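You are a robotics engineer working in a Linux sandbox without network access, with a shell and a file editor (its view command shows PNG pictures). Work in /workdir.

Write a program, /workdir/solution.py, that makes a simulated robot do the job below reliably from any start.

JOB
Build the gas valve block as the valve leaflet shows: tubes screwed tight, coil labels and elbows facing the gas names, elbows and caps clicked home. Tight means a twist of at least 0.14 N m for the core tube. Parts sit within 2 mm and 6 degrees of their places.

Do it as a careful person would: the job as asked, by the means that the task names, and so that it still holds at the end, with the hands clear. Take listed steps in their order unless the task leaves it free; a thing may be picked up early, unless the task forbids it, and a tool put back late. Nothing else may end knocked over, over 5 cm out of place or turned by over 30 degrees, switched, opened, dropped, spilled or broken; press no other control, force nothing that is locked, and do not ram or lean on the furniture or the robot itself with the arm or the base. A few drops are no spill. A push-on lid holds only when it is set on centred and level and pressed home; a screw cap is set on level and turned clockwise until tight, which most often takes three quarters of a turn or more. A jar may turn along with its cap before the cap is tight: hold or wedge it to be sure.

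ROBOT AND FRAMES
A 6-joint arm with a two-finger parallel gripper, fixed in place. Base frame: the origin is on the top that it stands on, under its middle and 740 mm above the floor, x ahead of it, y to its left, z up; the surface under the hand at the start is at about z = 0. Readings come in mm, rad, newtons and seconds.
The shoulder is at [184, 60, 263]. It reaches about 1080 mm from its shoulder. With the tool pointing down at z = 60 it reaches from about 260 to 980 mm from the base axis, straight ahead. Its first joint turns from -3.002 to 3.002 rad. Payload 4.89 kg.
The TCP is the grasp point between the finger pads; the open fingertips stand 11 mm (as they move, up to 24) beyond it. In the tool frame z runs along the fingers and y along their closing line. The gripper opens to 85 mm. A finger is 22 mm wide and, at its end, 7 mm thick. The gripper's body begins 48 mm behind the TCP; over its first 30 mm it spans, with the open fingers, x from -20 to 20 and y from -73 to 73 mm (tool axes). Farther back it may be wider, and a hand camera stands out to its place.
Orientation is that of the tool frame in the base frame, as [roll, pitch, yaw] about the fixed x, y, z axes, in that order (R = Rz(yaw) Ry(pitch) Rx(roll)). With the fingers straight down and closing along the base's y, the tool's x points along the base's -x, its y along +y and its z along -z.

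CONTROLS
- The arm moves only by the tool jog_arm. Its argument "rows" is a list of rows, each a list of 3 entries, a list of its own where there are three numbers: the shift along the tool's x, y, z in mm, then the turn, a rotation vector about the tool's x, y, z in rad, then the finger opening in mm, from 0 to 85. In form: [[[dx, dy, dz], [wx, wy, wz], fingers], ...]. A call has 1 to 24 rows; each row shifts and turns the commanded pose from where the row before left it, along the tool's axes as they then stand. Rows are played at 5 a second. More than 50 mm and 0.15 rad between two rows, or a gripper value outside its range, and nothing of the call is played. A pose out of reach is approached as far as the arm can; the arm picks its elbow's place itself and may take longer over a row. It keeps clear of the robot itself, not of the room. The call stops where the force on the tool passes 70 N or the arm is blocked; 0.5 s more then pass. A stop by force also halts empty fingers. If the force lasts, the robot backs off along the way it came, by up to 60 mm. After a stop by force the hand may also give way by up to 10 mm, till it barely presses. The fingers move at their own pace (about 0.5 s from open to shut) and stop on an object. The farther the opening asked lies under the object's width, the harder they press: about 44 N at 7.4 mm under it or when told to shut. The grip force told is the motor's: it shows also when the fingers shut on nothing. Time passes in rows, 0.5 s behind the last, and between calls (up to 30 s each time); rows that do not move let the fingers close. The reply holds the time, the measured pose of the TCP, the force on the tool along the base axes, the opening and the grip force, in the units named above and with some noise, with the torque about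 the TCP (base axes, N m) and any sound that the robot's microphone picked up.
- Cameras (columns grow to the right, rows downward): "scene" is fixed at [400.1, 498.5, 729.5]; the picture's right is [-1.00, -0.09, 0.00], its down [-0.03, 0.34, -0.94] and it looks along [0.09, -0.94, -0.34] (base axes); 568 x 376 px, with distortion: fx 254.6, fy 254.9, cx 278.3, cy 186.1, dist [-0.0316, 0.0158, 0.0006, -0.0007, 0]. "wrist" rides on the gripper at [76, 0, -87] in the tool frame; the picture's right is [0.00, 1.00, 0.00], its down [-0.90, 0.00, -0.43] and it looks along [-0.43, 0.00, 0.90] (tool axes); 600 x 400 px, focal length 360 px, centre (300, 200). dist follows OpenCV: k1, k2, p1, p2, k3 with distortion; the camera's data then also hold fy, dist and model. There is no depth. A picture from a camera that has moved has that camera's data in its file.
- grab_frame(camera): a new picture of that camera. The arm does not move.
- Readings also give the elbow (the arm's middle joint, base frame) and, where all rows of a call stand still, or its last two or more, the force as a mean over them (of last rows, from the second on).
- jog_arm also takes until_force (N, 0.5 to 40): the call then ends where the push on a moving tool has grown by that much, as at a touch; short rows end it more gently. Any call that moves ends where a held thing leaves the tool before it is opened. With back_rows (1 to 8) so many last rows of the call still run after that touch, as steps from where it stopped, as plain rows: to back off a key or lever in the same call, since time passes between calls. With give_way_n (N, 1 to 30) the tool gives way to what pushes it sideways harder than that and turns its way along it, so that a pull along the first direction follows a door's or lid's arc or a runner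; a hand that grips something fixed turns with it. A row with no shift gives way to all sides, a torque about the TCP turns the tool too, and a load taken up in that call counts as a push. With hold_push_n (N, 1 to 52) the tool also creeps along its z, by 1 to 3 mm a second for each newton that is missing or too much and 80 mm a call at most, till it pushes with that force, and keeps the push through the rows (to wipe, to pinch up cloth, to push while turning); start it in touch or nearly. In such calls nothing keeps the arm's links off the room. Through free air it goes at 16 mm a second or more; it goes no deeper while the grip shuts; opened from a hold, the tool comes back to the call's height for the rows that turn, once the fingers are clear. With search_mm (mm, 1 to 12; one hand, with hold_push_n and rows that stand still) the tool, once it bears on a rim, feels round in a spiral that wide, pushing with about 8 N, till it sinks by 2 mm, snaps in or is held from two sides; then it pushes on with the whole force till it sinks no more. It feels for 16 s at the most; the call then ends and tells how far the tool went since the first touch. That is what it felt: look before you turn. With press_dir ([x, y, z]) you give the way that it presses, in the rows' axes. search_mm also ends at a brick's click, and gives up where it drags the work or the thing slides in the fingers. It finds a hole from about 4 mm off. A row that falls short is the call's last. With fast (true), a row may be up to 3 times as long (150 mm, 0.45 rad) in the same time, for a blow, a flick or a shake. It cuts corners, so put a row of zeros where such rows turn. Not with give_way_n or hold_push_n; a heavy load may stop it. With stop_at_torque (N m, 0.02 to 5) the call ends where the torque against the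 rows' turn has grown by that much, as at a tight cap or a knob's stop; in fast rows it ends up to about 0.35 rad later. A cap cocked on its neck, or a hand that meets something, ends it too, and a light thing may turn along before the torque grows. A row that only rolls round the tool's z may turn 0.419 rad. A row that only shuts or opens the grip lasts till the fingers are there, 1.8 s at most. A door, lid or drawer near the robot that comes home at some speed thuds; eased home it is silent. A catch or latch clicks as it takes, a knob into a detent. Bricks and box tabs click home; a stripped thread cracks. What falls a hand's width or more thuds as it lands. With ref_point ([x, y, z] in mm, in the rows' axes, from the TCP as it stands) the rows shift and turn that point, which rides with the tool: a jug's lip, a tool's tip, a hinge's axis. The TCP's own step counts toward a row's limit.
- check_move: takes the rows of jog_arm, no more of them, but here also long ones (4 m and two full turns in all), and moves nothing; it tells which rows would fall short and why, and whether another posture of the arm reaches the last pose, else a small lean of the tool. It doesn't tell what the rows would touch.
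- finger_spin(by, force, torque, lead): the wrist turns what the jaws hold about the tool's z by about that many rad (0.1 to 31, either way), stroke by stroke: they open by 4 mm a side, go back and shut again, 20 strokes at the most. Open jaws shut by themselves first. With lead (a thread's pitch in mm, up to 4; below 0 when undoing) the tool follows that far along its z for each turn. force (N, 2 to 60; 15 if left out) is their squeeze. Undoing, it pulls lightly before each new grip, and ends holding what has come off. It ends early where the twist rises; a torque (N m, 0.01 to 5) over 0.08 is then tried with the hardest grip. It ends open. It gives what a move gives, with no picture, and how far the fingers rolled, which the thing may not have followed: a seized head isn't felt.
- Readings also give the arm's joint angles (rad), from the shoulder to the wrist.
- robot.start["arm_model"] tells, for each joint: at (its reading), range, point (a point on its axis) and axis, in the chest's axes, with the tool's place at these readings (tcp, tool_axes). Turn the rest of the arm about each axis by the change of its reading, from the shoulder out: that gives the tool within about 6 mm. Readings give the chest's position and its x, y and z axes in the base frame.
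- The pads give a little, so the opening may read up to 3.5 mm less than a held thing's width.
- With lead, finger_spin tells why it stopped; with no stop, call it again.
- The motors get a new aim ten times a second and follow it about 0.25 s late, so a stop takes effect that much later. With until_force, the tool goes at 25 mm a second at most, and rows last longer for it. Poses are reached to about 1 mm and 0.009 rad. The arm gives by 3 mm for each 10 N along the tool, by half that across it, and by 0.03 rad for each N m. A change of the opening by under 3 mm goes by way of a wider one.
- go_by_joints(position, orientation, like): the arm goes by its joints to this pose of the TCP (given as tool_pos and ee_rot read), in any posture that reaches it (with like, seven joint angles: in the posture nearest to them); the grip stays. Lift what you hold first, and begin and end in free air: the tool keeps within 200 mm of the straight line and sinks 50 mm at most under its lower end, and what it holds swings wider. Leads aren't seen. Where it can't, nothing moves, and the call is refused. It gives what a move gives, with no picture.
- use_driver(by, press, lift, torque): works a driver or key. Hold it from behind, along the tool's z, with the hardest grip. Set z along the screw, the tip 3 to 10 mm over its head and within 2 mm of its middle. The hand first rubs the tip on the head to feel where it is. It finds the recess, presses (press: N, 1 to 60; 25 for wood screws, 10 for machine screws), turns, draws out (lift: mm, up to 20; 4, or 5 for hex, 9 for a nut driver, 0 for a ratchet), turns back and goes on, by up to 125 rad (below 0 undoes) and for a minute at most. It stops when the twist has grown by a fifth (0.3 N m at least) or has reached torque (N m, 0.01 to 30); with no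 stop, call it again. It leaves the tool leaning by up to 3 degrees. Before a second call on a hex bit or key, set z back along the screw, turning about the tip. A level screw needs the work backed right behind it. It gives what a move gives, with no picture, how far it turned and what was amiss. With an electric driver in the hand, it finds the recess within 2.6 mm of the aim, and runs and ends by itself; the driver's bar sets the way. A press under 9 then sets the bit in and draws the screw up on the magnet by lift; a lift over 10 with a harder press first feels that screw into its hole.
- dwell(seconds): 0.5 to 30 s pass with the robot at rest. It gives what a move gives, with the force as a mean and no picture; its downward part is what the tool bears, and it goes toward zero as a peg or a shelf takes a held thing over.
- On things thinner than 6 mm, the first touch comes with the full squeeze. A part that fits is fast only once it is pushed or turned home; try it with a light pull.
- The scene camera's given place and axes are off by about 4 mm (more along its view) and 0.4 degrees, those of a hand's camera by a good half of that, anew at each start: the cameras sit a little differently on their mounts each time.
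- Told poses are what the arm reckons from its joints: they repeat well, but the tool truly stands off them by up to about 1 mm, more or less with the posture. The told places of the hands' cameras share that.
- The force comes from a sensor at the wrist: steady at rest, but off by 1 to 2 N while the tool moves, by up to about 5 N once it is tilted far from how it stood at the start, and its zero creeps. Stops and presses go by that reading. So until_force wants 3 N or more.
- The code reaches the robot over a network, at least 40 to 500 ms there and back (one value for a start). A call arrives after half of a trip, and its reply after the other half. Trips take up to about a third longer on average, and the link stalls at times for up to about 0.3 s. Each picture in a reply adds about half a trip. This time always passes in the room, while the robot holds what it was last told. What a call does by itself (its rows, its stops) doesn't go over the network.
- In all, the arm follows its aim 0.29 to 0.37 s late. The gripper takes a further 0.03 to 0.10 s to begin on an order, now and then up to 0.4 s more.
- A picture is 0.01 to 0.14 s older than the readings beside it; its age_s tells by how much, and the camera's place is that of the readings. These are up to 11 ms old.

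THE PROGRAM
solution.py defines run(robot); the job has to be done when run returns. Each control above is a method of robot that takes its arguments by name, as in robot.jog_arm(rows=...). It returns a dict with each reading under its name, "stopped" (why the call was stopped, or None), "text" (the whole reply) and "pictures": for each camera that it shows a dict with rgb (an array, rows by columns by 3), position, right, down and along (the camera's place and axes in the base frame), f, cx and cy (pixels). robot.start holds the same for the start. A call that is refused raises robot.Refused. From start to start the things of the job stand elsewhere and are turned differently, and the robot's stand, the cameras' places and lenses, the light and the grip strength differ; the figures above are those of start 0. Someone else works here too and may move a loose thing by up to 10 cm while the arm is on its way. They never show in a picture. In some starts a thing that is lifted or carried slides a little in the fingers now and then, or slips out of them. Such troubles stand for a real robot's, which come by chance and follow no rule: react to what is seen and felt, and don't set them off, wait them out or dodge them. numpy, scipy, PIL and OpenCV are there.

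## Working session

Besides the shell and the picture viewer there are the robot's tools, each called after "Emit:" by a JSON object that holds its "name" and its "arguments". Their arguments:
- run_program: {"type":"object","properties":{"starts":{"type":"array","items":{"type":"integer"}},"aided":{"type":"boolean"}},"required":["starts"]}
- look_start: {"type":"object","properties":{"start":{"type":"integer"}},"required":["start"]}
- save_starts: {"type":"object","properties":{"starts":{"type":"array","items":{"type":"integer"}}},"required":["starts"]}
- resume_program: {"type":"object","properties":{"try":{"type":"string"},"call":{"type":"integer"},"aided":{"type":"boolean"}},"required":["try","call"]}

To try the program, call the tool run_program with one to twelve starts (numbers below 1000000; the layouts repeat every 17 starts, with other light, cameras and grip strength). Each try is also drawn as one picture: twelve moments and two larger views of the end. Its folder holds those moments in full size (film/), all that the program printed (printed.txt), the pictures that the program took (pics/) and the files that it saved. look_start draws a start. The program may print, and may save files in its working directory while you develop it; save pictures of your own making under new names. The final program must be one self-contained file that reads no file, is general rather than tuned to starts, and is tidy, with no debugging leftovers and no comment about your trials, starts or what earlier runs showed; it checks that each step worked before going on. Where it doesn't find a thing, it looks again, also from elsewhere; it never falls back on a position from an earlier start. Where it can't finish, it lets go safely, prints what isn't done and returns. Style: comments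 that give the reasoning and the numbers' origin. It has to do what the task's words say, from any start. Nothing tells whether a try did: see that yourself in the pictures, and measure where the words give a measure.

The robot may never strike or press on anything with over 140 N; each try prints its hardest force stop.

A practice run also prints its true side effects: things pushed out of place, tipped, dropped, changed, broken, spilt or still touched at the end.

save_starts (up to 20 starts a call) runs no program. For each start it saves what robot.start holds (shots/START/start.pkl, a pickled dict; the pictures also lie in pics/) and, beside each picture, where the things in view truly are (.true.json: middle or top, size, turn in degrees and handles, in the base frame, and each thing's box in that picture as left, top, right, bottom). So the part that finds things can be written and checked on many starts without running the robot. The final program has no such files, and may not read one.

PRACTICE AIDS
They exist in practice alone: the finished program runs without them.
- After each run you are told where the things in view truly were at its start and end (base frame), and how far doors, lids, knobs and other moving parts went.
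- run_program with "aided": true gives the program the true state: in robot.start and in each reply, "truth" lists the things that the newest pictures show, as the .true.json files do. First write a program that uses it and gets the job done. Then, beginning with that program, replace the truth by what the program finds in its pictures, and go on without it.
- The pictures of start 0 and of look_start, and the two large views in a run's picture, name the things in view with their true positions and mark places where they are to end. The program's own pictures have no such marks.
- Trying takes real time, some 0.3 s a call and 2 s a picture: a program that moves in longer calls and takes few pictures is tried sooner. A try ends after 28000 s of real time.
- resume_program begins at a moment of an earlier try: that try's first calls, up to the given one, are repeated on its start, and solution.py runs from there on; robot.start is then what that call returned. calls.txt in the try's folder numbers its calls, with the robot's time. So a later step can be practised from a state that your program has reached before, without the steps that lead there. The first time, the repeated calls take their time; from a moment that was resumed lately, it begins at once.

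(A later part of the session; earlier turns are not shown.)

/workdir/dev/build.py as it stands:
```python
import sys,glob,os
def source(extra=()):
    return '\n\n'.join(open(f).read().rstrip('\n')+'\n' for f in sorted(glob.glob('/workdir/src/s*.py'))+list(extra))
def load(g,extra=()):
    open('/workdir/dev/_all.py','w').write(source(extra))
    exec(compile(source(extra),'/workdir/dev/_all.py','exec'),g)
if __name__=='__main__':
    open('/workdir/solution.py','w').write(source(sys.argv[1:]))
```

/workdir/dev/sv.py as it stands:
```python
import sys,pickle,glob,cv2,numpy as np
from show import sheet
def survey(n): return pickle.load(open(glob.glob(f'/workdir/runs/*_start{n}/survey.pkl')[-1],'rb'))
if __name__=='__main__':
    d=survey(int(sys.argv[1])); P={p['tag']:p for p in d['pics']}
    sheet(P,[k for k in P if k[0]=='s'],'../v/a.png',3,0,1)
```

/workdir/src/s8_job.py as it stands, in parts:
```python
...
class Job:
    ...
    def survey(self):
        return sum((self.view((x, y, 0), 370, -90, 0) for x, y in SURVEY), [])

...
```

```bash
cd /workdir && cat src/s6_plan.py
```

```text
# ---------------------------------------------------------------------------------------------
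# Keeping clear, and planning ways, views and grips
# ---------------------------------------------------------------------------------------------

FAR = 20.  # mm: gaps are not told apart beyond this


def segment_distance(points, a, b):
    along = np.clip((points - a) @ (b - a) / ((b - a) @ (b - a)), 0, 1)
    return np.linalg.norm(points - a - along[:, None] * (b - a), axis=1)


def clear_of_itself(links, arm, radii, hand):
    """The distances are the least at which check_move lets a move pass, and a little more."""
    plate, mast, column = STAND.shape
    wrist, upper_arm, forearm = arm[24:], links[0][:2], links[2][:2]
    return min((mast.distance(arm) - radii).min() - 3, plate.distance(wrist).min() - 76,
               column.distance(wrist).min() - 72, column.distance(hand).min() - 36,
               segment_distance(wrist, *upper_arm).min() - 128, segment_distance(hand, *upper_arm).min() - 95,
               segment_distance(hand, *forearm).min() - 62) > 0


def gaps(bodies, tool, opening, held=None):
    """How far arm, hand and held part stay from the bench, the robot's foot and each body; None if out of reach."""
    q = joints_for(tool)
    if q is None:
        return None
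    links = arm_at(q)[1]
    arm = np.vstack([a + np.outer(np.arange(8) / 7, b - a) for a, b, _ in links])
    radii = np.repeat([radius for _, _, radius in links], 8)
    hand, margins = hand_balls(int(np.ceil(opening)))
    hand = apply(tool, hand)
    if not clear_of_itself(links, arm, radii, hand[::5]):
        return None
    load = apply(tool @ held.pose, surface_of(held.shape)) if held else np.zeros((0, 3))
    points, radii = np.vstack([hand, load, arm]), np.r_[margins, np.zeros(len(load)), radii]
    bottoms = points[:, 2] - radii
    low = bottoms < 105 + FAR
    low_points, low_radii = points[low], radii[low]
    found = [min(FAR, bottoms.min()), STAND.gap(points[:-len(arm)], radii[:-len(arm)], FAR)]
    for body in bodies:
        if body.hull.high[2] > 105:
            found.append(body.gap(points, radii, FAR))
        else:
            near = low.any() and body.hull.distance(body.local(tool[:3, 3])) < 300
            found.append(body.gap(low_points, low_radii, FAR) if near else FAR)
    return np.array(found)


def clearance(bodies, tool, opening, held=None):
    found = gaps(bodies, tool, opening, held)
    return -np.inf if found is None else found.min()


def crowding(bodies, stages):
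    """A cost that grows as the stages (tool, opening, held) come close to anything; infinite under 1 mm."""
    least = FAR
    for stage in stages:
        found = gaps(bodies, *stage)
        if found is None or found.min() < 1:
            return np.inf
        least = np.minimum(least, found)
    return (4 / least - 4 / FAR).sum()


def line(start, goal, step=45., turn=.14):
    """Poses along the straight way, close enough together for the rows of jog_arm."""
    whole = turn_between(start, goal)
    count = int(np.ceil(max(1, apart(start, goal) / step, np.linalg.norm(whole) / turn)))
    return [pose(start[:3, :3] @ Rotation.from_rotvec(whole * share).as_matrix(),
                 start[:3, 3] + (goal - start)[:3, 3] * share) for share in np.arange(1, count + 1) / count]


def joint_path(stops):
    """Poses that join the stops by even turns of the joints, three to a row; None if one is out of reach."""
    joints = [joints_for(stop) for stop in stops]
    if any(q is None for q in joints):
        return None
    path = []
    for a, b in zip(joints, joints[1:]):
        probe = [arm_at(a + (b - a) * k / 8)[0] for k in range(9)]
        rows = 8 * max(max(apart(u, v) / 46, np.linalg.norm(turn_between(u, v)) / .138) for u, v in zip(probe, probe[1:]))
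        count = 3 * int(np.ceil(rows))
        path += [arm_at(a + (b - a) * (k + 1) / count)[0] for k in range(count)]
    return path


def lifted(tool, height, righted):
    """The pose raised to a height and with a share of its lean taken out; nearer in or farther out if need be."""
    ahead, outward = tool[:3, 2], unit((tool[:3, 3] - SHOULDER) * [1, 1, 0])
    righting = Rotation.from_rotvec(righted * np.radians(tilt(-ahead)) * unit(cross(UP, ahead)))
    raised = pose(righting.as_matrix() @ tool[:3, :3], (*tool[:2, 3], max(height, tool[2, 3])))
    options = (shift(*-pull * outward) @ raised for pull in (0, 60, 120, 200, 300, -60, -120))
    return next((option for option in options if clearance([], option, 40) > 0), tool)


def detour(start, goal, free, seed):
    """Stops that join two poses by free turns of the joints, found by growing random trees from both."""
    ends, random = [joints_for(start), joints_for(goal)], np.random.default_rng(seed)
    trees = [[[end]] for end in ends]

    def advance(a, b):
        """The last free posture on the way from a to b, in steps of about 20 mm at the hand."""
        steps = np.linspace(a, b, 2 + int(np.abs(b - a) @ [40, 40, 25, 15, 12, 8]))[1:]
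        return [a, *itertools.takewhile(lambda q: free(arm_at(q)[0]), steps)][-1]

    def grow(tree, toward):
        branch = min(tree, key=lambda branch: np.linalg.norm(branch[-1] - toward))
        tree.append(branch + [advance(branch[-1], toward)])
        return tree[-1][-1]

    for k in range(500 * all(end is not None for end in ends)):
        near, far = trees[k % 2], trees[1 - k % 2]
        toward = near[random.integers(len(near))][-1] + random.normal(0, [.15, .2, .25, .4, .4, .6])
        reached = grow(near, toward.clip(JOINTS_LOW + .01, JOINTS_HIGH - .01))
        if np.allclose(grow(far, reached), reached):
            rest, stops = trees[0][-1][1:] + trees[1][-1][::-1], [ends[0]]
            while rest:
                skipped = next((i for i in range(len(rest) - 1, 0, -1) if np.allclose(advance(stops[-1], rest[i]), rest[i])), 0)
                stops, rest = stops + [rest[skipped]], rest[skipped + 1:]
            return [arm_at(q)[0] for q in stops]
    return None


def routes(bodies, start, goal, opening, held=None):
    """Clear ways between two poses, the lowest first: a part that slips out then falls least."""
    ends = [(end, clearance(bodies, end, opening, held)) for end in (start, goal)]

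    def free(tool):
        """The arm lags and cuts corners, so it gets 15 mm of room, less only close to a tight end."""
        room = min(15, *(max(gap - 1.5, -3) + .06 * apart(tool, end) for end, gap in ends))
        return clearance(bodies, tool, opening, held) >= room

    # With a leaning hand the camera may meet the forearm as the wrist rolls; with an upright one it does not.
    for style in [None, *itertools.product((110, 150, 210, 330, 450), (0, 1))]:
        path = joint_path([start, *(lifted(end, *style) for end in (start, goal) if style), goal])
        if path is not None and all(map(free, path[2::3] + path[::3] + path[1::3])):
            yield path[2::3] or [goal]
    for stops in itertools.takewhile(bool, (detour(start, goal, free, seed) for seed in range(3))):
        yield joint_path(stops)[2::3]


def views(world, target, distance, azimuth, slant, start):
    """Tool poses that show a point about as asked (azimuth in the block's frame), the best first."""
    frame, now, options = pose(world.block.pose[:3, :3], target), joints_for(start), []
    for turn, lean, roll in itertools.product((0, 25, -25, 55, -55, 90, -90, 135, -135, 180),
                                              {slant, 0, 12, 25, 40, 55}, (0, 45, -45, 90, -90, 180)):
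        tool = frame @ view_pose((0, 0, 0), distance, azimuth + turn, lean, roll)
        q = joints_for(tool)
        if q is not None:
            # Looking straight down, it matters only that the picture's long side lies along the bench.
            askew = abs(turn) / 30 + abs(roll) / 90 if slant else abs(np.sin(np.radians(turn + roll))) / 2
            options.append((askew + abs(lean - slant) / 12 + (0 if now is None else .3 * np.abs(q - now).max()), tool))
    for _, tool in sorted(options, key=lambda option: option[0]):
        if world.in_sight(target, (tool @ CAMERA)[:3, 3]) and clearance(world.bodies(), tool, 85) >= FAR:
            yield tool


def faces(left, right, low, high):
    """Points at which both pads can bear, in the plane between them."""
    return np.array([(x, 0, z) for x in np.arange(left, right + .1, 2) for z in np.arange(low, high + .1, 1.)])


def holds_on(kind):
    """Where a part can be pinched: a frame whose y is the closing line, the width, the bearing points and a cost."""
    if kind is PLUNGER:
        return [(pose(), 11.9, faces(0, 0, 2, 38), 0)]
    if kind is TUBE:
        return [(pose(), 17, faces(0, 0, 19, 50), 0), (pose(), 28.1, faces(0, 0, 7, 18), 0)]
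    if kind is CAP:
        return [(pose(), 22.2, faces(0, 0, 0, 11), 0)]
    if kind is COIL:
        ends = faces(-14, 14, -16, 16)
        return [(spin(2, 90), 32, faces(-16, 16, 2, 32), 0), (shift(y=1.5), 39, faces(-10, 10, 6, 28), 1),
                (shift(z=17) @ spin(0, 90), 34, ends[np.linalg.norm(ends, axis=1) > 10], 1)]
    end = faces(-6, 6, -6, 6)
    return [(spin(2, 90), 16, faces(-7, 7, -9, 7), 0), (shift(y=-8.25), 32.5, end[np.linalg.norm(end, axis=1) < 7.3], 1),
            (shift(z=-7.5) @ spin(0, 90), 31, end[np.linalg.norm(end, axis=1) < 4.1], 2)]


@lru_cache(None)
def grips_on(kind, skew):
    """All grips on a part with the pads so many degrees askew, as arrays: the tool's pose in the part's frame,
    the width, a cost, a number shared by grips that differ only by a shift, and the fingertips' corners."""
    rows = []
    for group, ((frame, width, bearing, extra), angle) in enumerate(itertools.product(holds_on(kind), range(0, 360, 15))):
        axes = frame @ spin(1, angle)
        bearing, skin = bearing @ spin(1, angle)[:3, :3], apply(inverse(axes), surface_of(kind.shape, 2.))
        wider, middle = skin[np.abs(skin[:, 1]) > width / 2 + .4], skin.mean(0)
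        for x in np.arange(-40, 41, 2.):
            inside, blocking = bearing[np.abs(bearing[:, 0] - x) < 10], wider[np.abs(wider[:, 0] - x) < PAD_HALF + 2]
            for depth in np.arange(inside[:, 2].min() + 3, inside[:, 2].max() + 6, 1.5) if len(inside) else ():
                pinched = inside[(inside[:, 2] < depth - .5) & (inside[:, 2] > depth - 34)]
                # Only friction keeps the part from turning between the pads, so the spread of the points counts.
                spread = np.sqrt(pinched.var(0).sum()) if len(pinched) else 0
                if spread < 2 or (blocking[:, 2] < depth + 2).any():
                    continue
                centre = pinched.mean(0)
                cost = extra + 10 / spread + .15 * abs(centre[0] - x) + .03 * np.linalg.norm(centre - middle)
                for flip in (0,) if kind.is_round else (0, 1):
                    tool = axes @ shift(x, 0, depth) @ spin(0, skew) @ shift(z=-fingertip(width)) @ spin(2, 180 * flip)
                    rows.append((tool, width, cost, 2 * group + flip))
    tools, widths, costs, groups = map(np.array, zip(*rows))
    corners = np.stack([np.c_[np.full(len(rows), x), side * (widths / 2 + out), fingertip(widths), np.ones(len(rows))]
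                        for x in (-PAD_HALF, PAD_HALF) for side in (-1, 1) for out in (0, 12)], 1)
    return tools, widths, costs, groups, corners @ tools.transpose(0, 2, 1)


# Where a part is to go: the poses that would do, the level under the fingers, and how far above its place it
# first meets what it goes into.
Target = namedtuple('Target', 'poses floor entry')
# A way to take a part there: the tool at the pick, the part's width, the opening before, the shifts of the way out,
# and the tool at the target.
Move = namedtuple('Move', 'cost pick width opening way_out place')
HOVER = 60.  # mm back from a pick, where the part is in the middle of the picture
LET_GO = 8.  # mm that the fingers open to release


def turned_copies(kind, at):
    return [at @ spin(2, angle) for angle in range(0, 360, 15)] if kind.is_round else [at]


def ways_out(tool):
    """Straight up; or, from under the robot's plate, a little up, out sideways and then up."""
    yield [shift(z=30), shift(z=55)]
    for far in (20, 45, 70):
        aside = shift(*-far * unit(tool[:3, 2] * [1, 1, 0]))
        yield [shift(z=14), shift(z=14) @ aside, shift(z=55) @ aside]


def pick_option(world, part, tool, width):
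    """The cost of this pick, the opening for it and the way out with the part."""
    others, held = world.bodies(part), Part(part.kind, inverse(tool) @ part.pose)
    cost, opening = min((extra + crowding(others, [(tool, width)] + [(tool @ shift(z=-back), width + spare)
                                                                     for back in (0, 14, 30, 45, HOVER)]), width + spare)
                        for spare, extra in ((16, 0), (8, 1.5)))
    if cost < np.inf and clearance([part], tool, opening) > 1:
        for way in ways_out(tool):
            stages = [step @ tool for step in way]
            if (clearance(others, stages[0], width) > 1
                    and all(clearance([], stage, width, held) > 3 for a, b in zip(stages, stages[1:]) for stage in line(a, b, 12))
                    and all(clearance(others, stage, width, held) > 2 for stage in stages[1:])):
                return cost, opening, way
    return np.inf, None, None


def place_cost(bodies, tool, width, entry):
    return crowding(bodies, [(tool, width + LET_GO), *((shift(z=up) @ tool, width) for up in (0, entry / 2, entry + 15)),
                             *((tool @ shift(z=-back), width + LET_GO) for back in (20, 40, HOVER))])


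def plan_moves(world, part, target, start, skew=0, twist=0):
    """Ways to take a part to the target in one grip, the best first; twist turns the grips about the vertical."""
    tools, widths, costs, groups, corners = grips_on(part.kind, skew)
    twisted = shift(*part.middle) @ spin(2, twist) @ shift(*-part.middle) @ part.pose
    sides = [turned_copies(part.kind, twisted), target.poses]
    floors = [max(min(world.floors(part.middle)), apply(part.pose, part.kind.skin)[:, 2].min()), target.floor]
    # The lean and the room under the fingertips, for every turn of every grip, give a quick lower bound of its cost.
    ups = [np.array(poses)[:, 2] for poses in sides]
    leans = [np.degrees(np.arccos(np.clip(-up[:, :3] @ tools[:, :3, 2].T, -1, 1))) for up in ups]
    rooms = [np.where(lean < 70, (corners @ up.T).min(1).T - floor, 0) for up, lean, floor in zip(ups, leans, floors)]
    v, k = np.nonzero((rooms[0] > 1.3) & (rooms[1] > 1.3).any(0))
    tips = (corners[k] @ np.array(sides[0])[v].transpose(0, 2, 1))[..., :3]
    for body in world.around(part.middle, part, 35):
        rooms[0][v, k] = np.minimum(rooms[0][v, k], body.distance(tips).min(1))
    leans = [(lean / 32) ** 2 for lean in leans]
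    bounds = [np.where(room > 1.3, lean + 4 / room.clip(1, FAR) - 4 / FAR, np.inf) for lean, room in zip(leans, rooms)]
    least = costs + bounds[0].min(0) + bounds[1].min(0)
    # Of grips that differ only by a shift, the best and two that reach less deep are enough.
    chosen, depths = [], {}
    for k in np.argsort(least)[:np.isfinite(least).sum()]:
        depth, before = tools[k, :3, 3] @ tools[k, :3, 2], depths.setdefault(groups[k], [])
        if len(before) < 3 and all(depth < other - 1.4 for other in before):
            before.append(depth)
            chosen.append(k)
    moves, now, others = [], joints_for(start), world.bodies(part)

    def best(side, k, near, rate_tool):
        """The cheapest turn of a grip at the pick or at the target, with a small cost for turning the wrist."""
        options = [(v, joints_for(sides[side][v] @ tools[k])) for v in np.nonzero(np.isfinite(bounds[side][:, k]))[0]]
        options = [(0 if near is None else .2 * abs(q[5] - near[5]), v) for v, q in options if q is not None]
        found = (np.inf, None)
        for turning, v in sorted(options):
            if bounds[side][v, k] + turning < found[0] - .2:
                cost, *details = rate_tool(sides[side][v] @ tools[k])
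                found = min(found, (cost + leans[side][v, k] + turning, v, *details), key=lambda option: option[0])
        return found

    for k in chosen:
        if len(moves) > 2 and least[k] > moves[0].cost - .5:
            break
        pick_cost, v, *details = best(0, k, now, lambda tool: pick_option(world, part, tool, widths[k]))
        if pick_cost < np.inf:
            tool = sides[0][v] @ tools[k]
            cost, v = best(1, k, joints_for(tool), lambda at: (place_cost(others, at, widths[k], target.entry),))
            if cost < np.inf:
                moves.append(Move(costs[k] + pick_cost + cost, tool, widths[k], *details, sides[1][v] @ tools[k]))
                moves.sort(key=lambda move: move.cost)
    return moves


# For each kind: how far back from the block's middle it goes, its height there, the level under the
# fingers, and the height at which it first meets what it goes into.
SEATS = {PLUNGER: (BORE_Y, 27, BLOCK_TOP, 43), TUBE: (BORE_Y, 40, BLOCK_TOP, 67), COIL: (BORE_Y, 55, 61, 97),
         CAP: (BORE_Y, 89.5, 89, 97), **{kind: (PORT_Y, 53, BLOCK_TOP, 66) for kind in ELBOWS.values()}}
PERCH = 3.  # mm above its seat at which an elbow is let go if it is not to click yet


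def seat_for(world, kind, station):
    y, z, floor, meets = SEATS[kind]
    return Target(turned_copies(kind, world.block.pose @ shift(STATIONS[station], y, z)), floor, meets - z)


def is_in(part, target):
    """Whether the part is in the target's hole or on its pin, however deep and however turned."""
    x, y, z = (inverse(target.poses[0]) @ part.pose)[:3, 3]
    return np.hypot(x, y) < 3 and z < target.entry - 3 and tilt(part.pose[:3, 2]) < 8


def sits_right(part, seat):
    """Whether the part needs no more than to be screwed or clicked home; 4 degrees leave 2 for the error of sight."""
    return (is_in(part, seat) and (part.pose - seat.poses[0])[2, 3] < 4
            and (part.kind.is_round or np.linalg.norm(turn_between(part.pose, seat.poses[0])) < np.radians(4)))


def swivel(world, part, move):
    """The way from the pick to the place by easing the part and turning it in its hole; None if that is not clear."""
    grip = inverse(part.pose) @ move.pick
    yaw = np.degrees(turn_between(part.pose, move.place @ inverse(grip))[2])
    path = [part.pose @ shift(z=2) @ spin(2, angle) @ grip for angle in np.linspace(0, yaw, 2 + int(abs(yaw) / 6))]
    return path if all(clearance(world.bodies(part), tool, move.width) > 2 for tool in path) else None


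def direct_moves(world, part, seat, start):
    """The moves that take a part to its seat. One that is in it already is better turned than taken out."""
    moves = plan_moves(world, part, seat, start)
    if is_in(part, seat):
        moves = [move._replace(cost=move.cost + 5 * (swivel(world, part, move) is None)) for move in moves]
    return sorted(moves, key=lambda move: move.cost)


def by_the_port(world, part, seat, start):
    """An elbow that cannot go straight home is stood in its port, turned as need be, and gripped anew."""
    turns, found = [seat.poses[0] @ shift(z=PERCH) @ spin(2, yaw) for yaw in range(0, 360, 15)], []
    turns = [at for at in turns if not any(Part(part.kind, at).overlaps(other) for other in world.fitted)]
    lying = part.pose
    while turns and len(found) < 4:
        moves = plan_moves(world, part, Target(turns, seat.floor, seat.entry - PERCH), start)
        if not moves:
            break
        part.pose = moves[0].place @ inverse(moves[0].pick) @ lying
        turns = [at for at in turns if not np.allclose(at, part.pose, atol=.01)]
        found += [(moves[0].cost + then.cost, moves[0], Target([part.pose], seat.floor, seat.entry - PERCH))
                  for then in direct_moves(world, part, seat, moves[0].place)[:1]]
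        part.pose = lying
    return [(move, target) for _, move, target in sorted(found, key=lambda entry: entry[0])]


def free_spot(world):
    """A place on the bench in front of the block with room around it, about 560 mm from the robot's axis,
    where the hand can lean every way."""
    points = apply(world.block.pose, [(x, y, 0) for x in range(-400, 401, 20) for y in range(-300, -119, 20)])
    room = np.min([body.distance(points + 3 * UP) for body in world.bodies()], 0)
    return points[np.argmax(np.minimum(room, 130) - .15 * np.abs(np.hypot(*points.T[:2]) - 560))]


def handy(world, part, at):
    """Whether there is room for the lean, 60 percent of the part's, with which it would be picked from this pose."""
    x, y, _ = at[:3, 2]
    tool = shift(*at[:2, 3], 35) @ spin(2, np.degrees(np.arctan2(y, x))) @ spin(1, 180 + .6 * min(90, tilt(at[:3, 2])))
    return clearance(world.bodies(part), tool, 40) > 8


def on_the_bench(world, part, start):
    """Moves that set a part down in the open, as near to upright as one grip can turn it. Nothing has
    to fit there, so in the last resort the pads may meet the part askew."""
    spot = shift(*free_spot(world))
    for askew, rest in itertools.product(((0, 0), (-10, 0), (10, 0), (0, -20), (0, 20)),
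                                         sorted(part.kind.rests, key=lambda rest: -rest[2, 2])):
        poses = [at for yaw in range(0, 360, 30) if handy(world, part, at := spot @ spin(2, yaw) @ rest)]
        if poses and tilt(rest[:3, 2]) < tilt(part.pose[:3, 2]) + 30:
            target = Target(poses, 0., 0.)
            yield from ((move, target) for move in plan_moves(world, part, target, start, *askew)[:2])


def plans(world, kind, seat, start):
    """What could be done next to fill a seat, as (part, move, target), the best first."""
    parts = sorted((part for part in world.loose if part.kind is kind), key=lambda part: apart(part.pose, seat.poses[0]))
    parts = [part for part in parts if is_in(part, seat)] or parts
    options = []
    for part in parts:
        options += [(part, move, seat) for move in direct_moves(world, part, seat, start)[:3]]
        if options and options[-1][1].cost < 4:
            break
    yield from sorted(options, key=lambda option: option[1].cost)
    for part in parts:
        if kind in ELBOWS.values():
            yield from ((part, *option) for option in by_the_port(world, part, seat, start))
        yield from ((part, *option) for option in on_the_bench(world, part, start))
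    # Last, a neighbour that may be in the fingers' way is set aside.
    for other in world.loose:
        if other.kind is not kind and any(np.linalg.norm(other.middle - part.middle) < 70 for part in parts):
            yield from ((other, *option) for option in on_the_bench(world, other, start))
```

```bash
cd /workdir && cat src/s8_job.py; ls dev runs | head -120
```

```text
# ---------------------------------------------------------------------------------------------
# The job
# ---------------------------------------------------------------------------------------------

# The leaflet's steps, each as (kind, station).
STAGES = [[(kind or ELBOWS[station], station) for station in STATIONS] for kind in (PLUNGER, TUBE, None, COIL, CAP)]
COVERED_BY = {PLUNGER: TUBE, TUBE: COIL}
CLICKS = (CAP, *ELBOWS.values())
# From 370 mm a picture spans 600 x 400 mm, so these points (block's frame) show each place about twice or more.
SURVEY = [(x, 110) for x in range(-450, 451, 180)] + [(x, -160) for x in range(450, -451, -180)]
IN_A_HOLE = np.eye(6)[[2, 5]]  # the motions left to a part in its hole: height and yaw
TWIST = .22  # N m: well over the 0.14 asked, for the wrist's reading is noisy
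TRIES = 12


class Job:
    def __init__(self, robot):
        self.robot, self.arm, self.world = robot, Arm(robot), None
        self.wood, self.correction = None, np.zeros(6)
        self.done = {}

    # --- looking ---

    def frame(self, camera='wrist'):
        return self.robot.grab_frame(camera=camera)['pictures'][camera]

    def look(self):
        return Look(self.frame(), self.arm.tool, self.arm.width, self.wood, self.correction)

    def travel(self, goal, opening=None, but=None):
        if not self.arm.travel(self.world.bodies(but), goal, opening):
            raise Mishap('there is no clear way')

    def view(self, point, distance, azimuth, slant):
        """A list with a look at a point of the block's frame; empty if the camera cannot get there."""
        options = views(self.world, apply(self.world.block.pose, point), distance, azimuth, slant, self.arm.aim)
        for tool in itertools.islice(options, 5):
            if self.arm.travel(self.world.bodies(), tool, 85.):
                return [self.look()]
        return []

    def find_block(self):
        """Spots the block from afar and measures it from five sides, which also calibrates the hand camera."""
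        start = self.arm.aim
        # 360 mm is well over the leaflets. If the arm hides the block, it draws in and swings aside.
        drawn_in = lifted(shift(*-.25 * start[:2, 3]) @ start, 450, 0)
        for lookout in (lifted(start, 360, 0), drawn_in, spin(2, 30) @ drawn_in, spin(2, -30) @ drawn_in):
            self.arm.move(line(self.arm.aim, lookout) + [lookout] * 2)
            for camera in ('scene', 'wrist'):
                clarity, block = spot_block(Picture(self.frame(camera)))
                if clarity < .1:
                    continue
                self.world = World(block)
                looks = sum((self.view((0, 0, BLOCK_TOP), 240, azimuth, 25) for azimuth in (-90, 0, -45, -135, 180)), [])
                if len(looks) < 3:
                    continue
                block, correction, matched = calibrate(max(map(spot_block, looks[:2]), key=lambda spot: spot[0])[1], looks)
                if matched > .75:
                    self.world, self.correction = World(block), correction
                    self.wood = np.median([look.wood for look in looks], 0)
                    return looks
        raise Mishap('the valve block was not found')

    def survey(self):
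        return sum((self.view((x, y, 0), 370, -90, 0) for x, y in SURVEY), [])

    def get_to_know(self):
        looks = self.find_block()
        overview = self.survey()
        block, self.correction, _ = calibrate(self.world.block.pose, looks + overview)
        self.world.move_block(block)
        self.world.map_bench(overview)
        self.hunt([lambda: overview, lambda: self.blind_spots(overview)])

    def blind_spots(self, looks):
        """These looks, and more of the places that fewer than two of them show, such as under the robot's plate."""
        looks, block = list(looks), self.world.block
        foot = block.local(np.zeros(3))
        for x, y in itertools.product(range(-480, 481, 60), range(-300, 241, 60)):
            point = apply(block.pose, (x, y, 20))
            if (len(self.world.showing(point, looks)) < 2
                    and not any(body.holds(point[None])[0] for body in (STAND, *self.world.furniture))):
                looks += self.view((x, y, 20), 300, np.degrees(np.arctan2(y - foot[1], x - foot[0])), 40)
        return looks

    def hunt(self, rounds):
        """Takes round after round of looks till all parts are accounted for."""
        for taking in rounds:
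            looks = taking()
            self.world.recheck(looks, self.world.loose)
            for thorough in (False, True):
                self.world.find_missing(looks, thorough)
            if not any(map(self.world.lacking, STOCK)):
                break

    def look_again(self, near, everywhere):
        x, y, _ = self.world.block.local(near)
        rounds = [lambda: sum((self.view((x, y, 10), 300, azimuth, 25) for azimuth in (-90, -10, -170)), [])]
        self.hunt(rounds + [self.survey, lambda: self.blind_spots([])] * everywhere)

    def sight_block(self, look, held=()):
        """Refits the block from close by, which takes out the arm's error in this posture."""
        world = self.world
        others = [*world.around(world.block.pose[:3, 3]), *held][1:]
        at = fit(BLOCK_MARKS, world.block.pose, [look], np.eye(6)[:2], others)
        if matched(BLOCK_MARKS, at, look, others) < .55:
            raise Mishap('the block is not where it was')
        world.move_block(at)

    def sight_held(self, look):
        """Refits the part in the fingers and returns it in the base frame."""
        arm, kind = self.arm, self.arm.held.kind
        tool = arm.tool
        x, y, z = np.c_[tool[:3, :3].T, np.zeros((3, 3))]
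        motions = np.array([x, y, np.roll(y, 3)])
        at = fit(kind.shape, tool @ arm.held.pose, [look], motions, reaches=(5, 4, 3, 3, 2, 2, 1.5, 1.5))
        seen = Part(kind, at, *np.ravel(rate(kind, at, [look])))
        if seen.plausible:
            arm.held = Part(kind, inverse(tool) @ at)
        return Part(kind, tool @ arm.held.pose)

    def sight_seated(self, part, looks):
        """Refits a part that stands in its hole; False if it is not seen there."""
        others = self.world.around(part.middle, part)
        at = fit(part.shape, part.pose, looks, IN_A_HOLE, others, (5, 4, 3, 3, 2, 2, 1.5, 1.5))
        seen = Part(part.kind, at, *np.ravel(rate(part.kind, at, looks, others)))
        if seen.plausible:
            part.pose = at
        return seen.plausible

    # --- handling ---

    def pick(self, part, move):
        """Grips the part and returns the tool's pose there."""
        arm, world = self.arm, self.world
        grip, planned = inverse(part.pose) @ move.pick, part.pose
        self.travel(move.pick @ shift(z=-HOVER), move.opening)
        nearby = [other for other in world.loose if apart(other.pose, part.pose) < 90]
        if world.recheck([self.look()], nearby) or apart(planned, part.pose) > 5:
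            raise Mishap('a part is not where it was')
        tool = part.pose @ grip
        arm.settle_at(tool @ shift(z=-HOVER))
        if arm.slide(tool) > 2.5:
            raise Mishap('the fingers met something')
        arm.fingers(0.)
        # The pads give by up to 3.5 mm; a part pinched askew reads wider.
        if not -3.5 < arm.width - move.width < 4:
            arm.fingers(move.opening)
            raise Mishap('the part is not between the fingers')
        squared = shift(y=-(inverse(arm.tool) @ part.pose @ grip)[1, 3]) @ inverse(arm.tool) @ part.pose
        arm.held, arm.held_width, arm.clicked = Part(part.kind, squared), arm.width, part.clicked
        world.loose.remove(part)
        return tool

    def insert(self, at, target):
        """Takes the held part to a pose in the block, given in the block's frame."""
        arm, world = self.arm, self.world

        def goal(up):
            return shift(z=up) @ world.block.pose @ at @ inverse(arm.held.pose)

        self.travel(goal(target.entry + 15))
        for _ in range(3):
            look = self.look()
            self.sight_block(look, [self.sight_held(look)])
            arm.move(line(arm.aim, goal(target.entry + 5), 10., .05))
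            arm.settle_at(goal(target.entry + 5))
            arm.slide(goal(0), 2.5)
            if (arm.tool - goal(0))[2, 3] > 2.5:
                arm.feel()
            if (arm.tool - goal(0))[2, 3] < max(3, target.entry / 3):
                return
            arm.move(line(arm.aim, shift(z=(goal(target.entry + 15) - arm.aim)[2, 3]) @ arm.aim, 10.))
            arm.settle_at(goal(target.entry + 15))
        raise Mishap('the part does not go in')

    def set_down(self, way):
        """Sets the held part down along these poses."""
        self.travel(way[0])
        for tool in way[1:]:
            self.arm.slide(tool, 4.)

    def let_go(self):
        """Opens, backs off and returns the part as it should now stand."""
        arm = self.arm
        part = Part(arm.held.kind, arm.tool @ arm.held.pose)
        part.clicked, arm.held = arm.clicked, None
        self.world.loose.append(part)
        arm.fingers(arm.width + LET_GO)
        arm.back_off()
        return part

    def carry(self, part, move, target, home):
        """Takes a part to the target, which is its seat if home, and checks that it stands there."""
        arm, world = self.arm, self.world
        at = move.place @ inverse(move.pick) @ part.pose
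        in_block, turning = inverse(world.block.pose) @ at, home and is_in(part, target) and swivel(world, part, move)
        planned = move.pick
        tool = self.pick(part, move)
        way = [step @ tool for step in move.way_out]
        try:
            if turning:
                arm.move([shift(*(tool - planned)[:3, 3]) @ turned for turned in turning])
                arm.slide(shift(z=(at - arm.aim @ arm.held.pose)[2, 3]) @ arm.aim, 2.5)
            else:
                arm.move(sum((line(a, b, 10.) for a, b in zip([arm.aim, *way], way)), []))
                if target.entry:
                    self.insert(in_block, target)
                else:
                    self.set_down([shift(z=up) @ at @ inverse(arm.held.pose) for up in (25, 0)])
            if home and part.kind in CLICKS and not arm.clicked:
                arm.press(18)
        except Mishap:
            if arm.held:
                self.set_down(way[::-1] + [tool])
                self.let_go()
            raise
        part = self.let_go()
        arm.fingers(60.) if clearance(world.bodies(), arm.aim, 60) > 5 else None
        look = self.look()
        if target.entry:
            part.pose = world.block.pose @ in_block
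        if not self.sight_seated(part, [look]) if target.entry else world.recheck([look], [part]):
            raise Mishap('the part does not stand where it was put')

    def over(self, part, height, opening):
        """Goes over a part in the block with the fingers straight down; returns the pose that has the
        fingertips at a height in the part's frame."""
        poses = [shift(*part.pose[:3, 3]) @ spin(2, yaw) @ shift(z=height + fingertip(opening)) @ spin(0, 180)
                 for yaw in range(0, 360, 15)]
        costs = [crowding(self.world.bodies(part), [(tool, opening), (shift(z=HOVER) @ tool, opening)]) for tool in poses]
        costs = [cost + .2 * abs(joints_for(tool)[5]) if cost < np.inf else cost for cost, tool in zip(costs, poses)]
        if min(costs) == np.inf:
            raise Mishap('the part cannot be reached from above')
        tool = poses[np.argmin(costs)]
        self.travel(shift(z=HOVER) @ tool, opening)
        before = self.world.block.pose
        self.sight_block(self.look())
        moved = self.world.block.pose @ inverse(before)
        part.pose, tool = moved @ part.pose, moved @ tool
        self.arm.settle_at(shift(z=HOVER) @ tool)
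        return tool

    def screw_tight(self, tube, seat):
        """Turns the tube by its nut. The thread has a pitch of 1.5 mm and takes about 23 rad of the fingers' roll."""
        arm = self.arm
        tube.pose = seat.poses[0] @ shift(z=min(0, (tube.pose - seat.poses[0])[2, 3]))
        if arm.slide(self.over(tube, 10.5, 38)) > 2.5:
            raise Mishap('the fingers met something')
        for _ in range(6):
            stopped = arm.call(self.robot.finger_spin, by=12, lead=1.5, torque=TWIST, force=20)
            if stopped:
                break
        arm.opening = 38.
        arm.back_off()
        if 'twist' not in str(stopped):
            raise Mishap('the tube does not get tight')
        tube.pose = shift(z=-3) @ shift(z=(seat.poses[0] - tube.pose)[2, 3]) @ tube.pose

    def click_home(self, part):
        """Presses on the part's top with the shut fingertips."""
        arm = self.arm
        top = self.over(part, part.hull.high[2], 0)
        arm.slide(shift(z=4) @ top)
        arm.clicked = False
        arm.press(30)
        arm.back_off()
        if not arm.clicked:
            raise Mishap('the part does not click')
        part.clicked = True

    # --- the steps ---

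    def fill(self, kind, station):
        """Fits a part of this kind at the station, trying other ways as things go wrong."""
        world, failures = self.world, 0
        for _ in range(TRIES):
            seat = seat_for(world, kind, station)
            part = next((part for part in world.loose if part.kind is kind and sits_right(part, seat)), None)
            try:
                if part is None:
                    if not any(part.kind is kind for part in world.loose):
                        self.look_again(self.arm.aim[:3, 3], True)
                    options = list(itertools.islice(plans(world, kind, seat, self.arm.aim), 1 + failures // 2))
                    if not options:
                        raise Mishap('no such part is in reach')
                    part, move, target = options[-1]
                    self.carry(part, move, target, target is seat)
                    continue
                if kind is TUBE:
                    self.screw_tight(part, seat)
                elif kind in CLICKS and not part.clicked:
                    self.click_home(part)
                world.loose.remove(part)
                world.fitted.append(part)
                self.done[kind, station] = part
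                return
            except Mishap as mishap:
                print(f'{kind.name}, {station} station: {mishap}')
                failures += 1
                self.recover()
        raise Mishap(f'the {kind.name} of the {station} station could not be fitted')

    def come_free(self):
        """Sets down what the hand may still hold, and draws it back."""
        arm = self.arm
        if arm.held:
            arm.slide(shift(z=-arm.aim[2, 3]) @ arm.aim, 4.)
            self.let_go()
        elif clearance(self.world.bodies(), arm.aim, arm.width) < 10:
            arm.back_off()

    def recover(self):
        near = self.arm.aim[:3, 3]
        self.come_free()
        self.look_again(near, False)

    def inspect(self):
        """Looks at the fitted parts from the front. Those that are amiss count as not done."""
        looks = sum((self.view((0, 0, 60), 240, azimuth, 40) for azimuth in (-110, -70)), [])
        for (kind, station), part in list(self.done.items()):
            if (COVERED_BY.get(kind), station) in self.done or not looks:
                continue
            seen = self.sight_seated(part, looks)
            if not (seen and sits_right(part, seat_for(self.world, kind, station))):
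                print(f'{kind.name}, {station} station: amiss')

    def build(self):
        self.get_to_know()
        for count in range(len(STAGES)):
            for kind, station in STAGES[count]:
                self.fill(kind, station)
            self.inspect()


def run(robot):
    job = Job(robot)
    try:
        job.build()
    except Mishap as mishap:
        print(f'Stopped: {mishap}.')
    left = [f'{kind.name} ({station})' for stage in STAGES for kind, station in stage if (kind, station) not in job.done]
    print('Not done: ' + ', '.join(left) if left else 'The valve block is built.')
dev:
_all.py
base.py
build.py
exp.py
fake.py
fb.py
fit0.py
g1.py
h7.npy
k.py
lay.py
m1.py
m2.py
m3.py
m4.py
m5.py
mont.py
self_exp.py
selfan.py
show.py
survey_exp.py
sv.py
t1.py
t10.py
t11.py
t12.py
t13.py
t14.py
t15.py
t16.py
t17.py
t2.py
t3.py
t4.py
t5.py
t6.py
t7.py
t8.py
t9.py

runs:
002_start7
003_start0
004_start0
006_start7
007_start7
008_start7
009_start7
010_start100
010_start101
010_start102
010_start103
010_start104
010_start105
011_start101
011_start102
011_start106
012_start106
012_start107
012_start108
012_start109
012_start110
012_start111
012_start112
012_start113
012_start114
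012_start115
012_start116
012_start118
```

```bash
cd /workdir && cat dev/survey_exp.py dev/t6.py dev/t7.py dev/show.py; ls runs/012_start106 runs/012_start106/pics | head -60; cat shots/*/*wrist*.true.json 2>/dev/null | head -c 1500; ls shots | head -30
```

```text
import pickle
class Picture:
    def __init__(s,c):
        s.rgb=c['rgb']; s.p=np.array(c['position']); s.R=np.c_[c['right'],c['down'],c['along']]; s.f=np.array([c['f'],c.get('fy',c['f'])]); s.c=np.array([c['cx'],c['cy']])-.5; s.dist=c.get('dist'); s.model=c.get('model')
    def project(s,X):
        Y=(X-s.p)@s.R; z=np.where(Y[...,2:]>5,Y[...,2:],1e-3); n=Y[...,:2]/z
        if s.dist is not None:
            r2=np.minimum((n*n).sum(-1,keepdims=True),4); n=n*(1+s.dist[0]*r2+s.dist[1]*r2*r2)
        return np.clip(n*s.f+s.c,-1e4,1e4)
def find_block(pic,cell=4.):
    xs,ys=np.arange(-700,1100,cell),np.arange(-1000,1000,cell); X,Y=np.meshgrid(xs,ys)
    L=np.log(pic.rgb.astype(np.float32)+15)
    opp=np.dstack([L[...,k]-np.delete(L,k,2).max(2) for k in (1,0,2)])
    uv=pic.project(np.dstack([X,Y,X*0+43])).astype(np.float32)
    top=cv2.GaussianBlur(cv2.remap(opp,uv[...,0],uv[...,1],cv2.INTER_LINEAR),(0,0),4/cell)
    best=np.full(X.shape,-9.,np.float32); turn=np.zeros(X.shape)
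    def at(k,d):
        return cv2.warpAffine(top[...,k],np.float32([[1,0,-d[0]/cell],[0,1,-d[1]/cell]]),X.shape[::-1])
    for a in np.radians(np.arange(0,360,4)):
        u=np.array([np.cos(a),np.sin(a)]); v=np.array([-u[1],u[0]])
        sc=np.min([at(k,u*66*(k-1))-np.max([at(k,u*66*(k-1)+o).clip(0) for o in (u*33,-u*33,v*30)],0) for k in range(3)],0)
        m=sc>best; best[m]=sc[m]; turn[m]=a
    j=np.unravel_index(best.argmax(),best.shape); a=turn[j]
    return shift(X[j]-22*np.sin(a),Y[j]+22*np.cos(a))@spin(2,np.degrees(a))
STAND = Body((Box((-125, -218, 0), (152, 92, 100)), Round(36, 0, 1200, at=(-85, -165, 0)), Round(98, 0, 330, at=(60, 0, 0))), pose())
def segment_distance(points, a, b):
    along = np.clip((points - a) @ (b - a) / ((b - a) @ (b - a)), 0, 1)
    return np.linalg.norm(points - a - along[:, None] * (b - a), axis=1)
class World:
    def __init__(s): s.bodies=[]
    def clearance(s,tool,opening,enough=25.):
        q=joints_for(tool)
        if q is None: return -99
        hand,m=hand_balls(opening); hand=apply(tool,hand); links=arm_at(q)[1]
        balls=np.vstack([np.c_[np.linspace(a,b,10),np.full(10,r)] for a,b,r in links])
        P=np.vstack([balls[:,:3],hand]); r=np.r_[balls[:,3],m]
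        own=min(STAND.gap(P[10:],r[10:],30),(STAND.shape[1].distance(P[:10])-72).min(),(segment_distance(P[30:],*links[0][:2])-r[30:]).min()-80,(segment_distance(hand,*links[2][:2])).min()-60)
        if own<0: return -50
        g=min(enough,(P[:,2]-r).min())
        for b in s.bodies: g=b.gap(P,r,g)
        return g
def joint_path(stops):
    qs=[joints_for(T) for T in stops]
    if any(q is None for q in qs): return None
    out=[]
    for a,b,A,B in zip(qs,qs[1:],stops,stops[1:]):
        n=int(max(1,apart(A,B)/48,np.abs(b-a).max()/.15))
        while True:
            P=[arm_at(a+(b-a)*i/n)[0] for i in range(n+1)]
            if all(apart(u,v)<48 and np.linalg.norm(turn_between(u,v))<.145 for u,v in zip(P,P[1:])): break
            n+=1+n//6
        out+=P[1:]
    return out
def rows_of(start,poses,w):
    return [[(inverse(a)@b)[:3,3].tolist(),turn_between(a,b).tolist(),float(w)] for a,b in zip([start]+poses,poses)]
def tool_of(r): return pose(Rotation.from_euler('xyz',r['ee_rot']).as_matrix(),r['tool_pos'])
def lifted(T,h):
    for pull in (0,60,120,200,300,-60,-120):
        L=T.copy(); L[2,3]=max(h,T[2,3]); L[:2,3]-=pull*unit(T[:2,3]-SHOULDER[:2])
        if joints_for(L) is not None: return L
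    return T
class Arm:
    def __init__(s,robot,world): s.robot=robot; s.world=world; s.last=robot.start; s.aim=tool_of(s.last); s.w=85
    def follow(s,P):
        for i in range(0,len(P),24):
            s.last=s.robot.jog_arm(rows=rows_of(s.aim,P[i:i+24],s.w)); s.aim=P[i:i+24][-1]
            if s.last['stopped']: print('STOP',s.last['stopped']); s.aim=tool_of(s.last); return False
        return True
    def travel(s,goal):
        need=min(20,s.world.clearance(s.aim,s.w)-2)
        for via in [[]]+[[lifted(s.aim,h),lifted(goal,h)] for h in (200,330,450)]:
            P=joint_path([s.aim]+via+[goal])
            if P and all(s.world.clearance(T,s.w)>=need for T in P):
                k=(len(P)+23)//24
                r=s.robot.check_move(rows=rows_of(s.aim,P[::-k][::-1],s.w))
                if 'would fall short' in r: print('short',np.round(joints_for(goal),1),r['text'].split('(')[1][:60]); continue
                return s.follow(P+[P[-1]]*2)
        return False
def run(robot):
    out={'start':{k:v for k,v in robot.start.items()},'pics':[]}
    try:
        w=World(); a=Arm(robot,w)
        B=find_block(Picture(robot.start['pictures']['scene'])); out['block']=B
        w.bodies=[Body((Box((-600,-320,0),(1200,250,100)),),B),Body((Tent(-320,1000),),B@shift(y=130)),Body((Box((-2000,350,0),(2000,900,2000)),Box((-1100,150,0),(-700,400,500))),B)]
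        up=a.aim.copy(); up[2,3]=max(up[2,3],360); n=int(apart(up,a.aim)/45)+1
        a.follow([pose(up[:3,:3],a.aim[:3,3]+(up-a.aim)[:3,3]*(i+1)/n) for i in range(n)])
        def shot(tag,cands):
            q0=joints_for(a.aim); ok=[]
            for c,T in cands:
                q=joints_for(T)
                if q is not None: ok.append((c+np.abs(q-q0).max()*.3,T))
            for c,T in sorted(ok,key=lambda t:t[0]):
                if w.clearance(T,85)>=24 and a.travel(T):
                    r=robot.grab_frame(camera='wrist'); p=r['pictures']['wrist']; p['tool']=tool_of(a.last); p['truth']=r.get('truth'); p['tag']=tag; out['pics'].append(p); return
            print('no view',tag)
        for az in (-90,0,180,-45,-135):
            shot(f'cal{az}',[(abs(d)/20+abs(r)/60+abs(sl-25)/15,B@view_pose((0,0,43),240,az+d,sl,r)) for d in (0,20,-20) for r in (0,45,-45,90,-90,180) for sl in (25,12)])
        X=[-450,-270,-90,90,270,450]
        for x,y in [(x,110) for x in X]+[(x,-160) for x in X[::-1]]:
            shot(f's{x}_{y}',[(sl/12+(az!=-90)*(sl>0)*.3+abs(np.sin(np.radians(r+az+90)))*.5,B@view_pose((x,y,0),370,az,sl,r)) for az in (-90,0,90,180,-45,-135) for r in (0,90,-90,180) for sl in (0,12,25,40,55)])
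        print('t',a.last['t'])
    finally:
        pickle.dump(out,open('survey.pkl','wb'))
from t1 import *
np.set_printoptions(legacy='1.25')
import t1
NAME={'coil':'valve coil','plunger':'valve plunger','cap':'coil cap','core tube':'core tube',**{c+' elbow':c+' hose elbow' for c in STATIONS}}
def err(p,T):
    c=[x for x in T if x['name']==NAME[p.kind.name]]
    x=min(c,key=lambda x:np.linalg.norm(p.middle-x['centre']))
    return p.middle-x['centre'],x
def desc(p,T):
    e,x=err(p,T)
    return f"{p.kind.name:12s} sc {p.score:5.0f} e {p.edges:.2f} c {p.colour:.2f} err {e.round(1)} tilt {tilt(p.pose[:3,2]):.0f}/{x['tilt']} yaw {(np.degrees(np.arctan2(p.pose[1,0],p.pose[0,0]))-x['yaw']+180)%360-180 if not p.kind.is_round else 0:.0f}"
if __name__=='__main__':
  for n in (map(int,sys.argv[1:]) if sys.argv[1:] else ALL):
    B,L,T=prepared(n); t=time.time(); t1.LOG=[]
    w=World(B); w.map_bench(L); t2=time.time(); w.find_missing(L)
    print(n,len(w.loose),'searches',len(t1.LOG),round(t2-t,1),round(time.time()-t2,1))
    for p in w.loose:
        e,x=err(p,T)
        if len(sys.argv)==2 or p.edges<.62 or (np.abs(e).max()>2.2 and x['tilt'] not in (37,)) or abs(tilt(p.pose[:3,2])-x['tilt'])>3 or (p.kind is COIL and abs(float(desc(p,T).split()[-1]))>3): print('  ',desc(p,T))
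    print('   labels',[round(label_reading(p.pose,w.showing(p.middle,L)),2) for p in w.loose if p.kind is COIL],[round(p.edges,2) for p in w.loose if p.kind in (COIL,PLUNGER)])
    pickle.dump([(p.kind.name,p.pose) for p in w.loose],open(f'../v/loose{n}.pkl','wb'))
    for k,p,s,xy,tag in t1.LOG:
        if len(sys.argv)==2: print(k.name,round(s,2),np.round(xy),tag,round(p.edges,2) if p else None,end=' | ')
        if p and p not in w.loose and p.edges>.45: print('     rej',desc(p,T),round(s,2),apply(inverse(B),p.middle).round())
from t1 import *
def true_pose(x,kind):
    R=spin(2,x['yaw']); b=Body(kind.shape,pose())
    return shift(*x['centre'])@R@shift(*-b.hull.middle)
def crop(l,P,kind,draw=True,half=36,k=5,img=None):
    c=l.project(apply(P,kind.middle)); x,y=int(c[0])-half,int(c[1])-half
    src=l.rgb[...,::-1] if img is None else img
    src=cv2.copyMakeBorder(src,half,half,half,half,0)
    im=cv2.resize(src[y+half:y+3*half,x+half:x+3*half],None,fx=k,fy=k,interpolation=cv2.INTER_CUBIC)
    if draw:
        pts,_=outline(kind.shape,P,l)
        for q in (l.project(apply(P,pts))-[x,y]+.5)*k: cv2.circle(im,tuple(q.astype(int)),1,(0,0,255),-1)
    return im
if __name__=='__main__':
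    n=int(sys.argv[1]); B,L,T=prepared(n); w=World(B); rows=[]
    w.furniture=[Body(LEAFLET,B@shift(y=400))]
    for x in [x for x in T if x['name']=='valve coil']:
        P=true_pose(x,COIL); V=w.showing(np.array(x['centre']),L); P=fit(COIL.shape,P,V)
        print(x['centre'],rate(COIL,P,V),len(V))
        V=(V*3)[:3]
        rows.append(np.hstack([crop(l,P,COIL,d) for l in V for d in (0,1)]))
    cv2.imwrite('../v/a.png',np.vstack(rows))
import pickle,sys,cv2,numpy as np
def sheet(pics,keys,out,cols,half,scale,c=(300,200)):
    ims=[]
    for k in keys:
        im=pics[k]['rgb'][:,:,::-1]
        if half: im=im[c[1]-half:c[1]+half,c[0]-half:c[0]+half]
        im=cv2.resize(im,None,fx=scale,fy=scale,interpolation=cv2.INTER_CUBIC); cv2.putText(im,str(k),(4,16),0,0.55,(255,255,0),1); ims.append(im)
    while len(ims)%cols: ims.append(ims[0]*0)
    cv2.imwrite(out,np.vstack([np.hstack(ims[i:i+cols]) for i in range(0,len(ims),cols)]))
runs/012_start106:
calls.txt
film
film.png
pics
printed.txt
solution.py
survey.pkl

runs/012_start106/pics:
000_scene.json
000_scene.png
000_wrist.json
000_wrist.png
004_wrist.json
004_wrist.png
008_wrist.json
008_wrist.png
013_wrist.json
013_wrist.png
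017_wrist.json
017_wrist.png
020_wrist.json
020_wrist.png
024_wrist.json
024_wrist.png
027_wrist.json
027_wrist.png
031_wrist.json
031_wrist.png
034_wrist.json
034_wrist.png
038_wrist.json
038_wrist.png
041_wrist.json
041_wrist.png
045_wrist.json
045_wrist.png
049_wrist.json
049_wrist.png
053_wrist.json
053_wrist.png
056_wrist.json
056_wrist.png
060_wrist.json
060_wrist.png
063_wrist.json
063_wrist.png
0
1
10
1000
11
12
13
14
15
16
17
18
19
2
20
21
22
23
24
25
26
27
28
29
3
30
31
32
33
34
```

```bash
cd /workdir && python - <<'E'
import pickle
d=pickle.load(open('runs/012_start106/survey.pkl','rb'))
for x in d['pics'][0]['truth']: print(x)
print(d['start'].keys())
E
cat dev/t1.py; cat runs/012_start106/printed.txt | tail -30
```

```text
{'name': 'valve plunger', 'centre': [415.0, 588.0, 20.0], 'size': [12.0, 12.0, 40.0], 'yaw': -66.0, 'tilt': 0, 'foot_top_z': [0.0, 40.0]}
{'name': 'valve coil', 'centre': [228.0, 353.0, 22.0], 'size': [32.0, 47.0, 34.0], 'yaw': 22.0, 'tilt': 0, 'foot_top_z': [5.0, 39.0]}
{'name': 'valve plunger', 'centre': [150.0, 866.0, 20.0], 'size': [12.0, 12.0, 40.0], 'yaw': -147.0, 'tilt': 0, 'foot_top_z': [0.0, 40.0]}
{'name': 'valve coil', 'centre': [173.0, 596.0, 17.0], 'size': [32.0, 47.0, 34.0], 'yaw': -36.0, 'tilt': 0, 'foot_top_z': [0.0, 34.0]}
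{'name': 'valve plunger', 'centre': [405.0, 534.0, 20.0], 'size': [12.0, 12.0, 40.0], 'yaw': -110.0, 'tilt': 0, 'foot_top_z': [0.0, 40.0]}
{'name': 'valve coil', 'centre': [451.0, 276.0, 17.0], 'size': [32.0, 47.0, 34.0], 'yaw': -159.0, 'tilt': 0, 'foot_top_z': [0.0, 34.0]}
{'name': 'core tube', 'centre': [255.0, 899.0, 30.0], 'size': [28.0, 28.0, 60.0], 'yaw': -93.0, 'tilt': 0, 'foot_top_z': [0.0, 60.0]}
{'name': 'coil cap', 'centre': [336.0, 164.0, 6.0], 'size': [22.0, 22.0, 12.0], 'yaw': -12.0, 'tilt': 0, 'foot_top_z': [0.0, 13.0]}
{'name': 'green hose elbow', 'centre': [391.0, 681.0, 8.0], 'size': [16.0, 32.0, 31.0], 'yaw': 148.0, 'tilt': 90, 'foot_top_z': [0.0, 16.0]}
{'name': 'core tube', 'centre': [158.0, 716.0, 30.0], 'size': [28.0, 28.0, 60.0], 'yaw': -97.0, 'tilt': 0, 'foot_top_z': [0.0, 60.0]}
{'name': 'coil cap', 'centre': [238.0, 189.0, 6.0], 'size': [22.0, 22.0, 12.0], 'yaw': 112.0, 'tilt': 0, 'foot_top_z': [0.0, 13.0]}
{'name': 'red hose elbow', 'centre': [160.0, 936.0, 8.0], 'size': [16.0, 32.0, 31.0], 'yaw': 70.0, 'tilt': 90, 'foot_top_z': [0.0, 16.0]}
{'name': 'core tube', 'centre': [414.0, 886.0, 30.0], 'size': [28.0, 28.0, 60.0], 'yaw': -123.0, 'tilt': 0, 'foot_top_z': [0.0, 60.0]}
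{'name': 'coil cap', 'centre': [394.0, 465.0, 6.0], 'size': [22.0, 22.0, 12.0], 'yaw': 49.0, 'tilt': 0, 'foot_top_z': [0.0, 13.0]}
{'name': 'blue hose elbow', 'centre': [162.0, 770.0, 9.0], 'size': [16.0, 32.0, 31.0], 'yaw': 40.0, 'tilt': 37, 'foot_top_z': [-13.0, 31.0]}
{'name': 'gas manifold', 'centre': [290.0, 550.0, 22.0], 'size': [240.0, 116.0, 43.0], 'yaw': -90.0, 'tilt': 0, 'foot_top_z': [0.0, 43.0]}
dict_keys(['stopped', 'text', 't', 'tool_pos', 'ee_rot', 'force', 'torque', 'width', 'gripper_force', 'joint angles', 'elbow', 'chest position', 'chest axes', 'truth', 'pictures', 'arm_model'])
import build,time
from sv import *
build.load(globals())
np.set_printoptions(precision=2,suppress=True,linewidth=200)
ALL=list(range(102,117))+[100,118]
def truth_of(d):
    T={}
    for p in d['pics']:
        for x in p['truth']: T[(x['name'],round(x['centre'][0]/4),round(x['centre'][1]/4))]=x
    return list(T.values())
def prepared(n,verbose=False):
    d=survey(n); t=time.time()
    import os
    f=f'/workdir/v/cal{n}.pkl'
    if verbose or not os.path.exists(f):
        L=[Look(p,p['tool'],85) for p in d['pics'][:5]]
        s2,B2=spot_block(L[0]); 
        B3,corr,m=calibrate(B2,L); B0=B3; c0=corr
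        wood=np.median([k.wood for k in L],0)
        L=[Look(p,p['tool'],85,wood,corr) for p in d['pics']]
        B3,corr,m=calibrate(B3,L)
        pickle.dump((B3,corr,wood),open(f,'wb'))
    B3,corr,wood=pickle.load(open(f,'rb'))
    L=[Look(p,p['tool'],85,wood,corr) for p in d['pics']]
    for l,p in zip(L,d['pics']): l.rgb=p['rgb']; l.tag=p['tag']
    T=truth_of(d)
    if verbose:
        tr=[x for x in T if 'manifold' in x['name']][0]
        print(n,(inverse(B3)@B0)[:3,3],B3[2,3].round(2),'err',apply(inverse(B3),tr['centre']),round(np.degrees(np.arctan2(B3[1,0],B3[0,0]))-tr['yaw'],1)%360,corr[:3],corr[3:]*1000,(corr-c0)[:3],(corr-c0)[3:]*1000,round(m,2),round(time.time()-t,1))
    return B3,L,T
if __name__=='__main__':
    for n in ALL: prepared(n,True)
t 68.6
```

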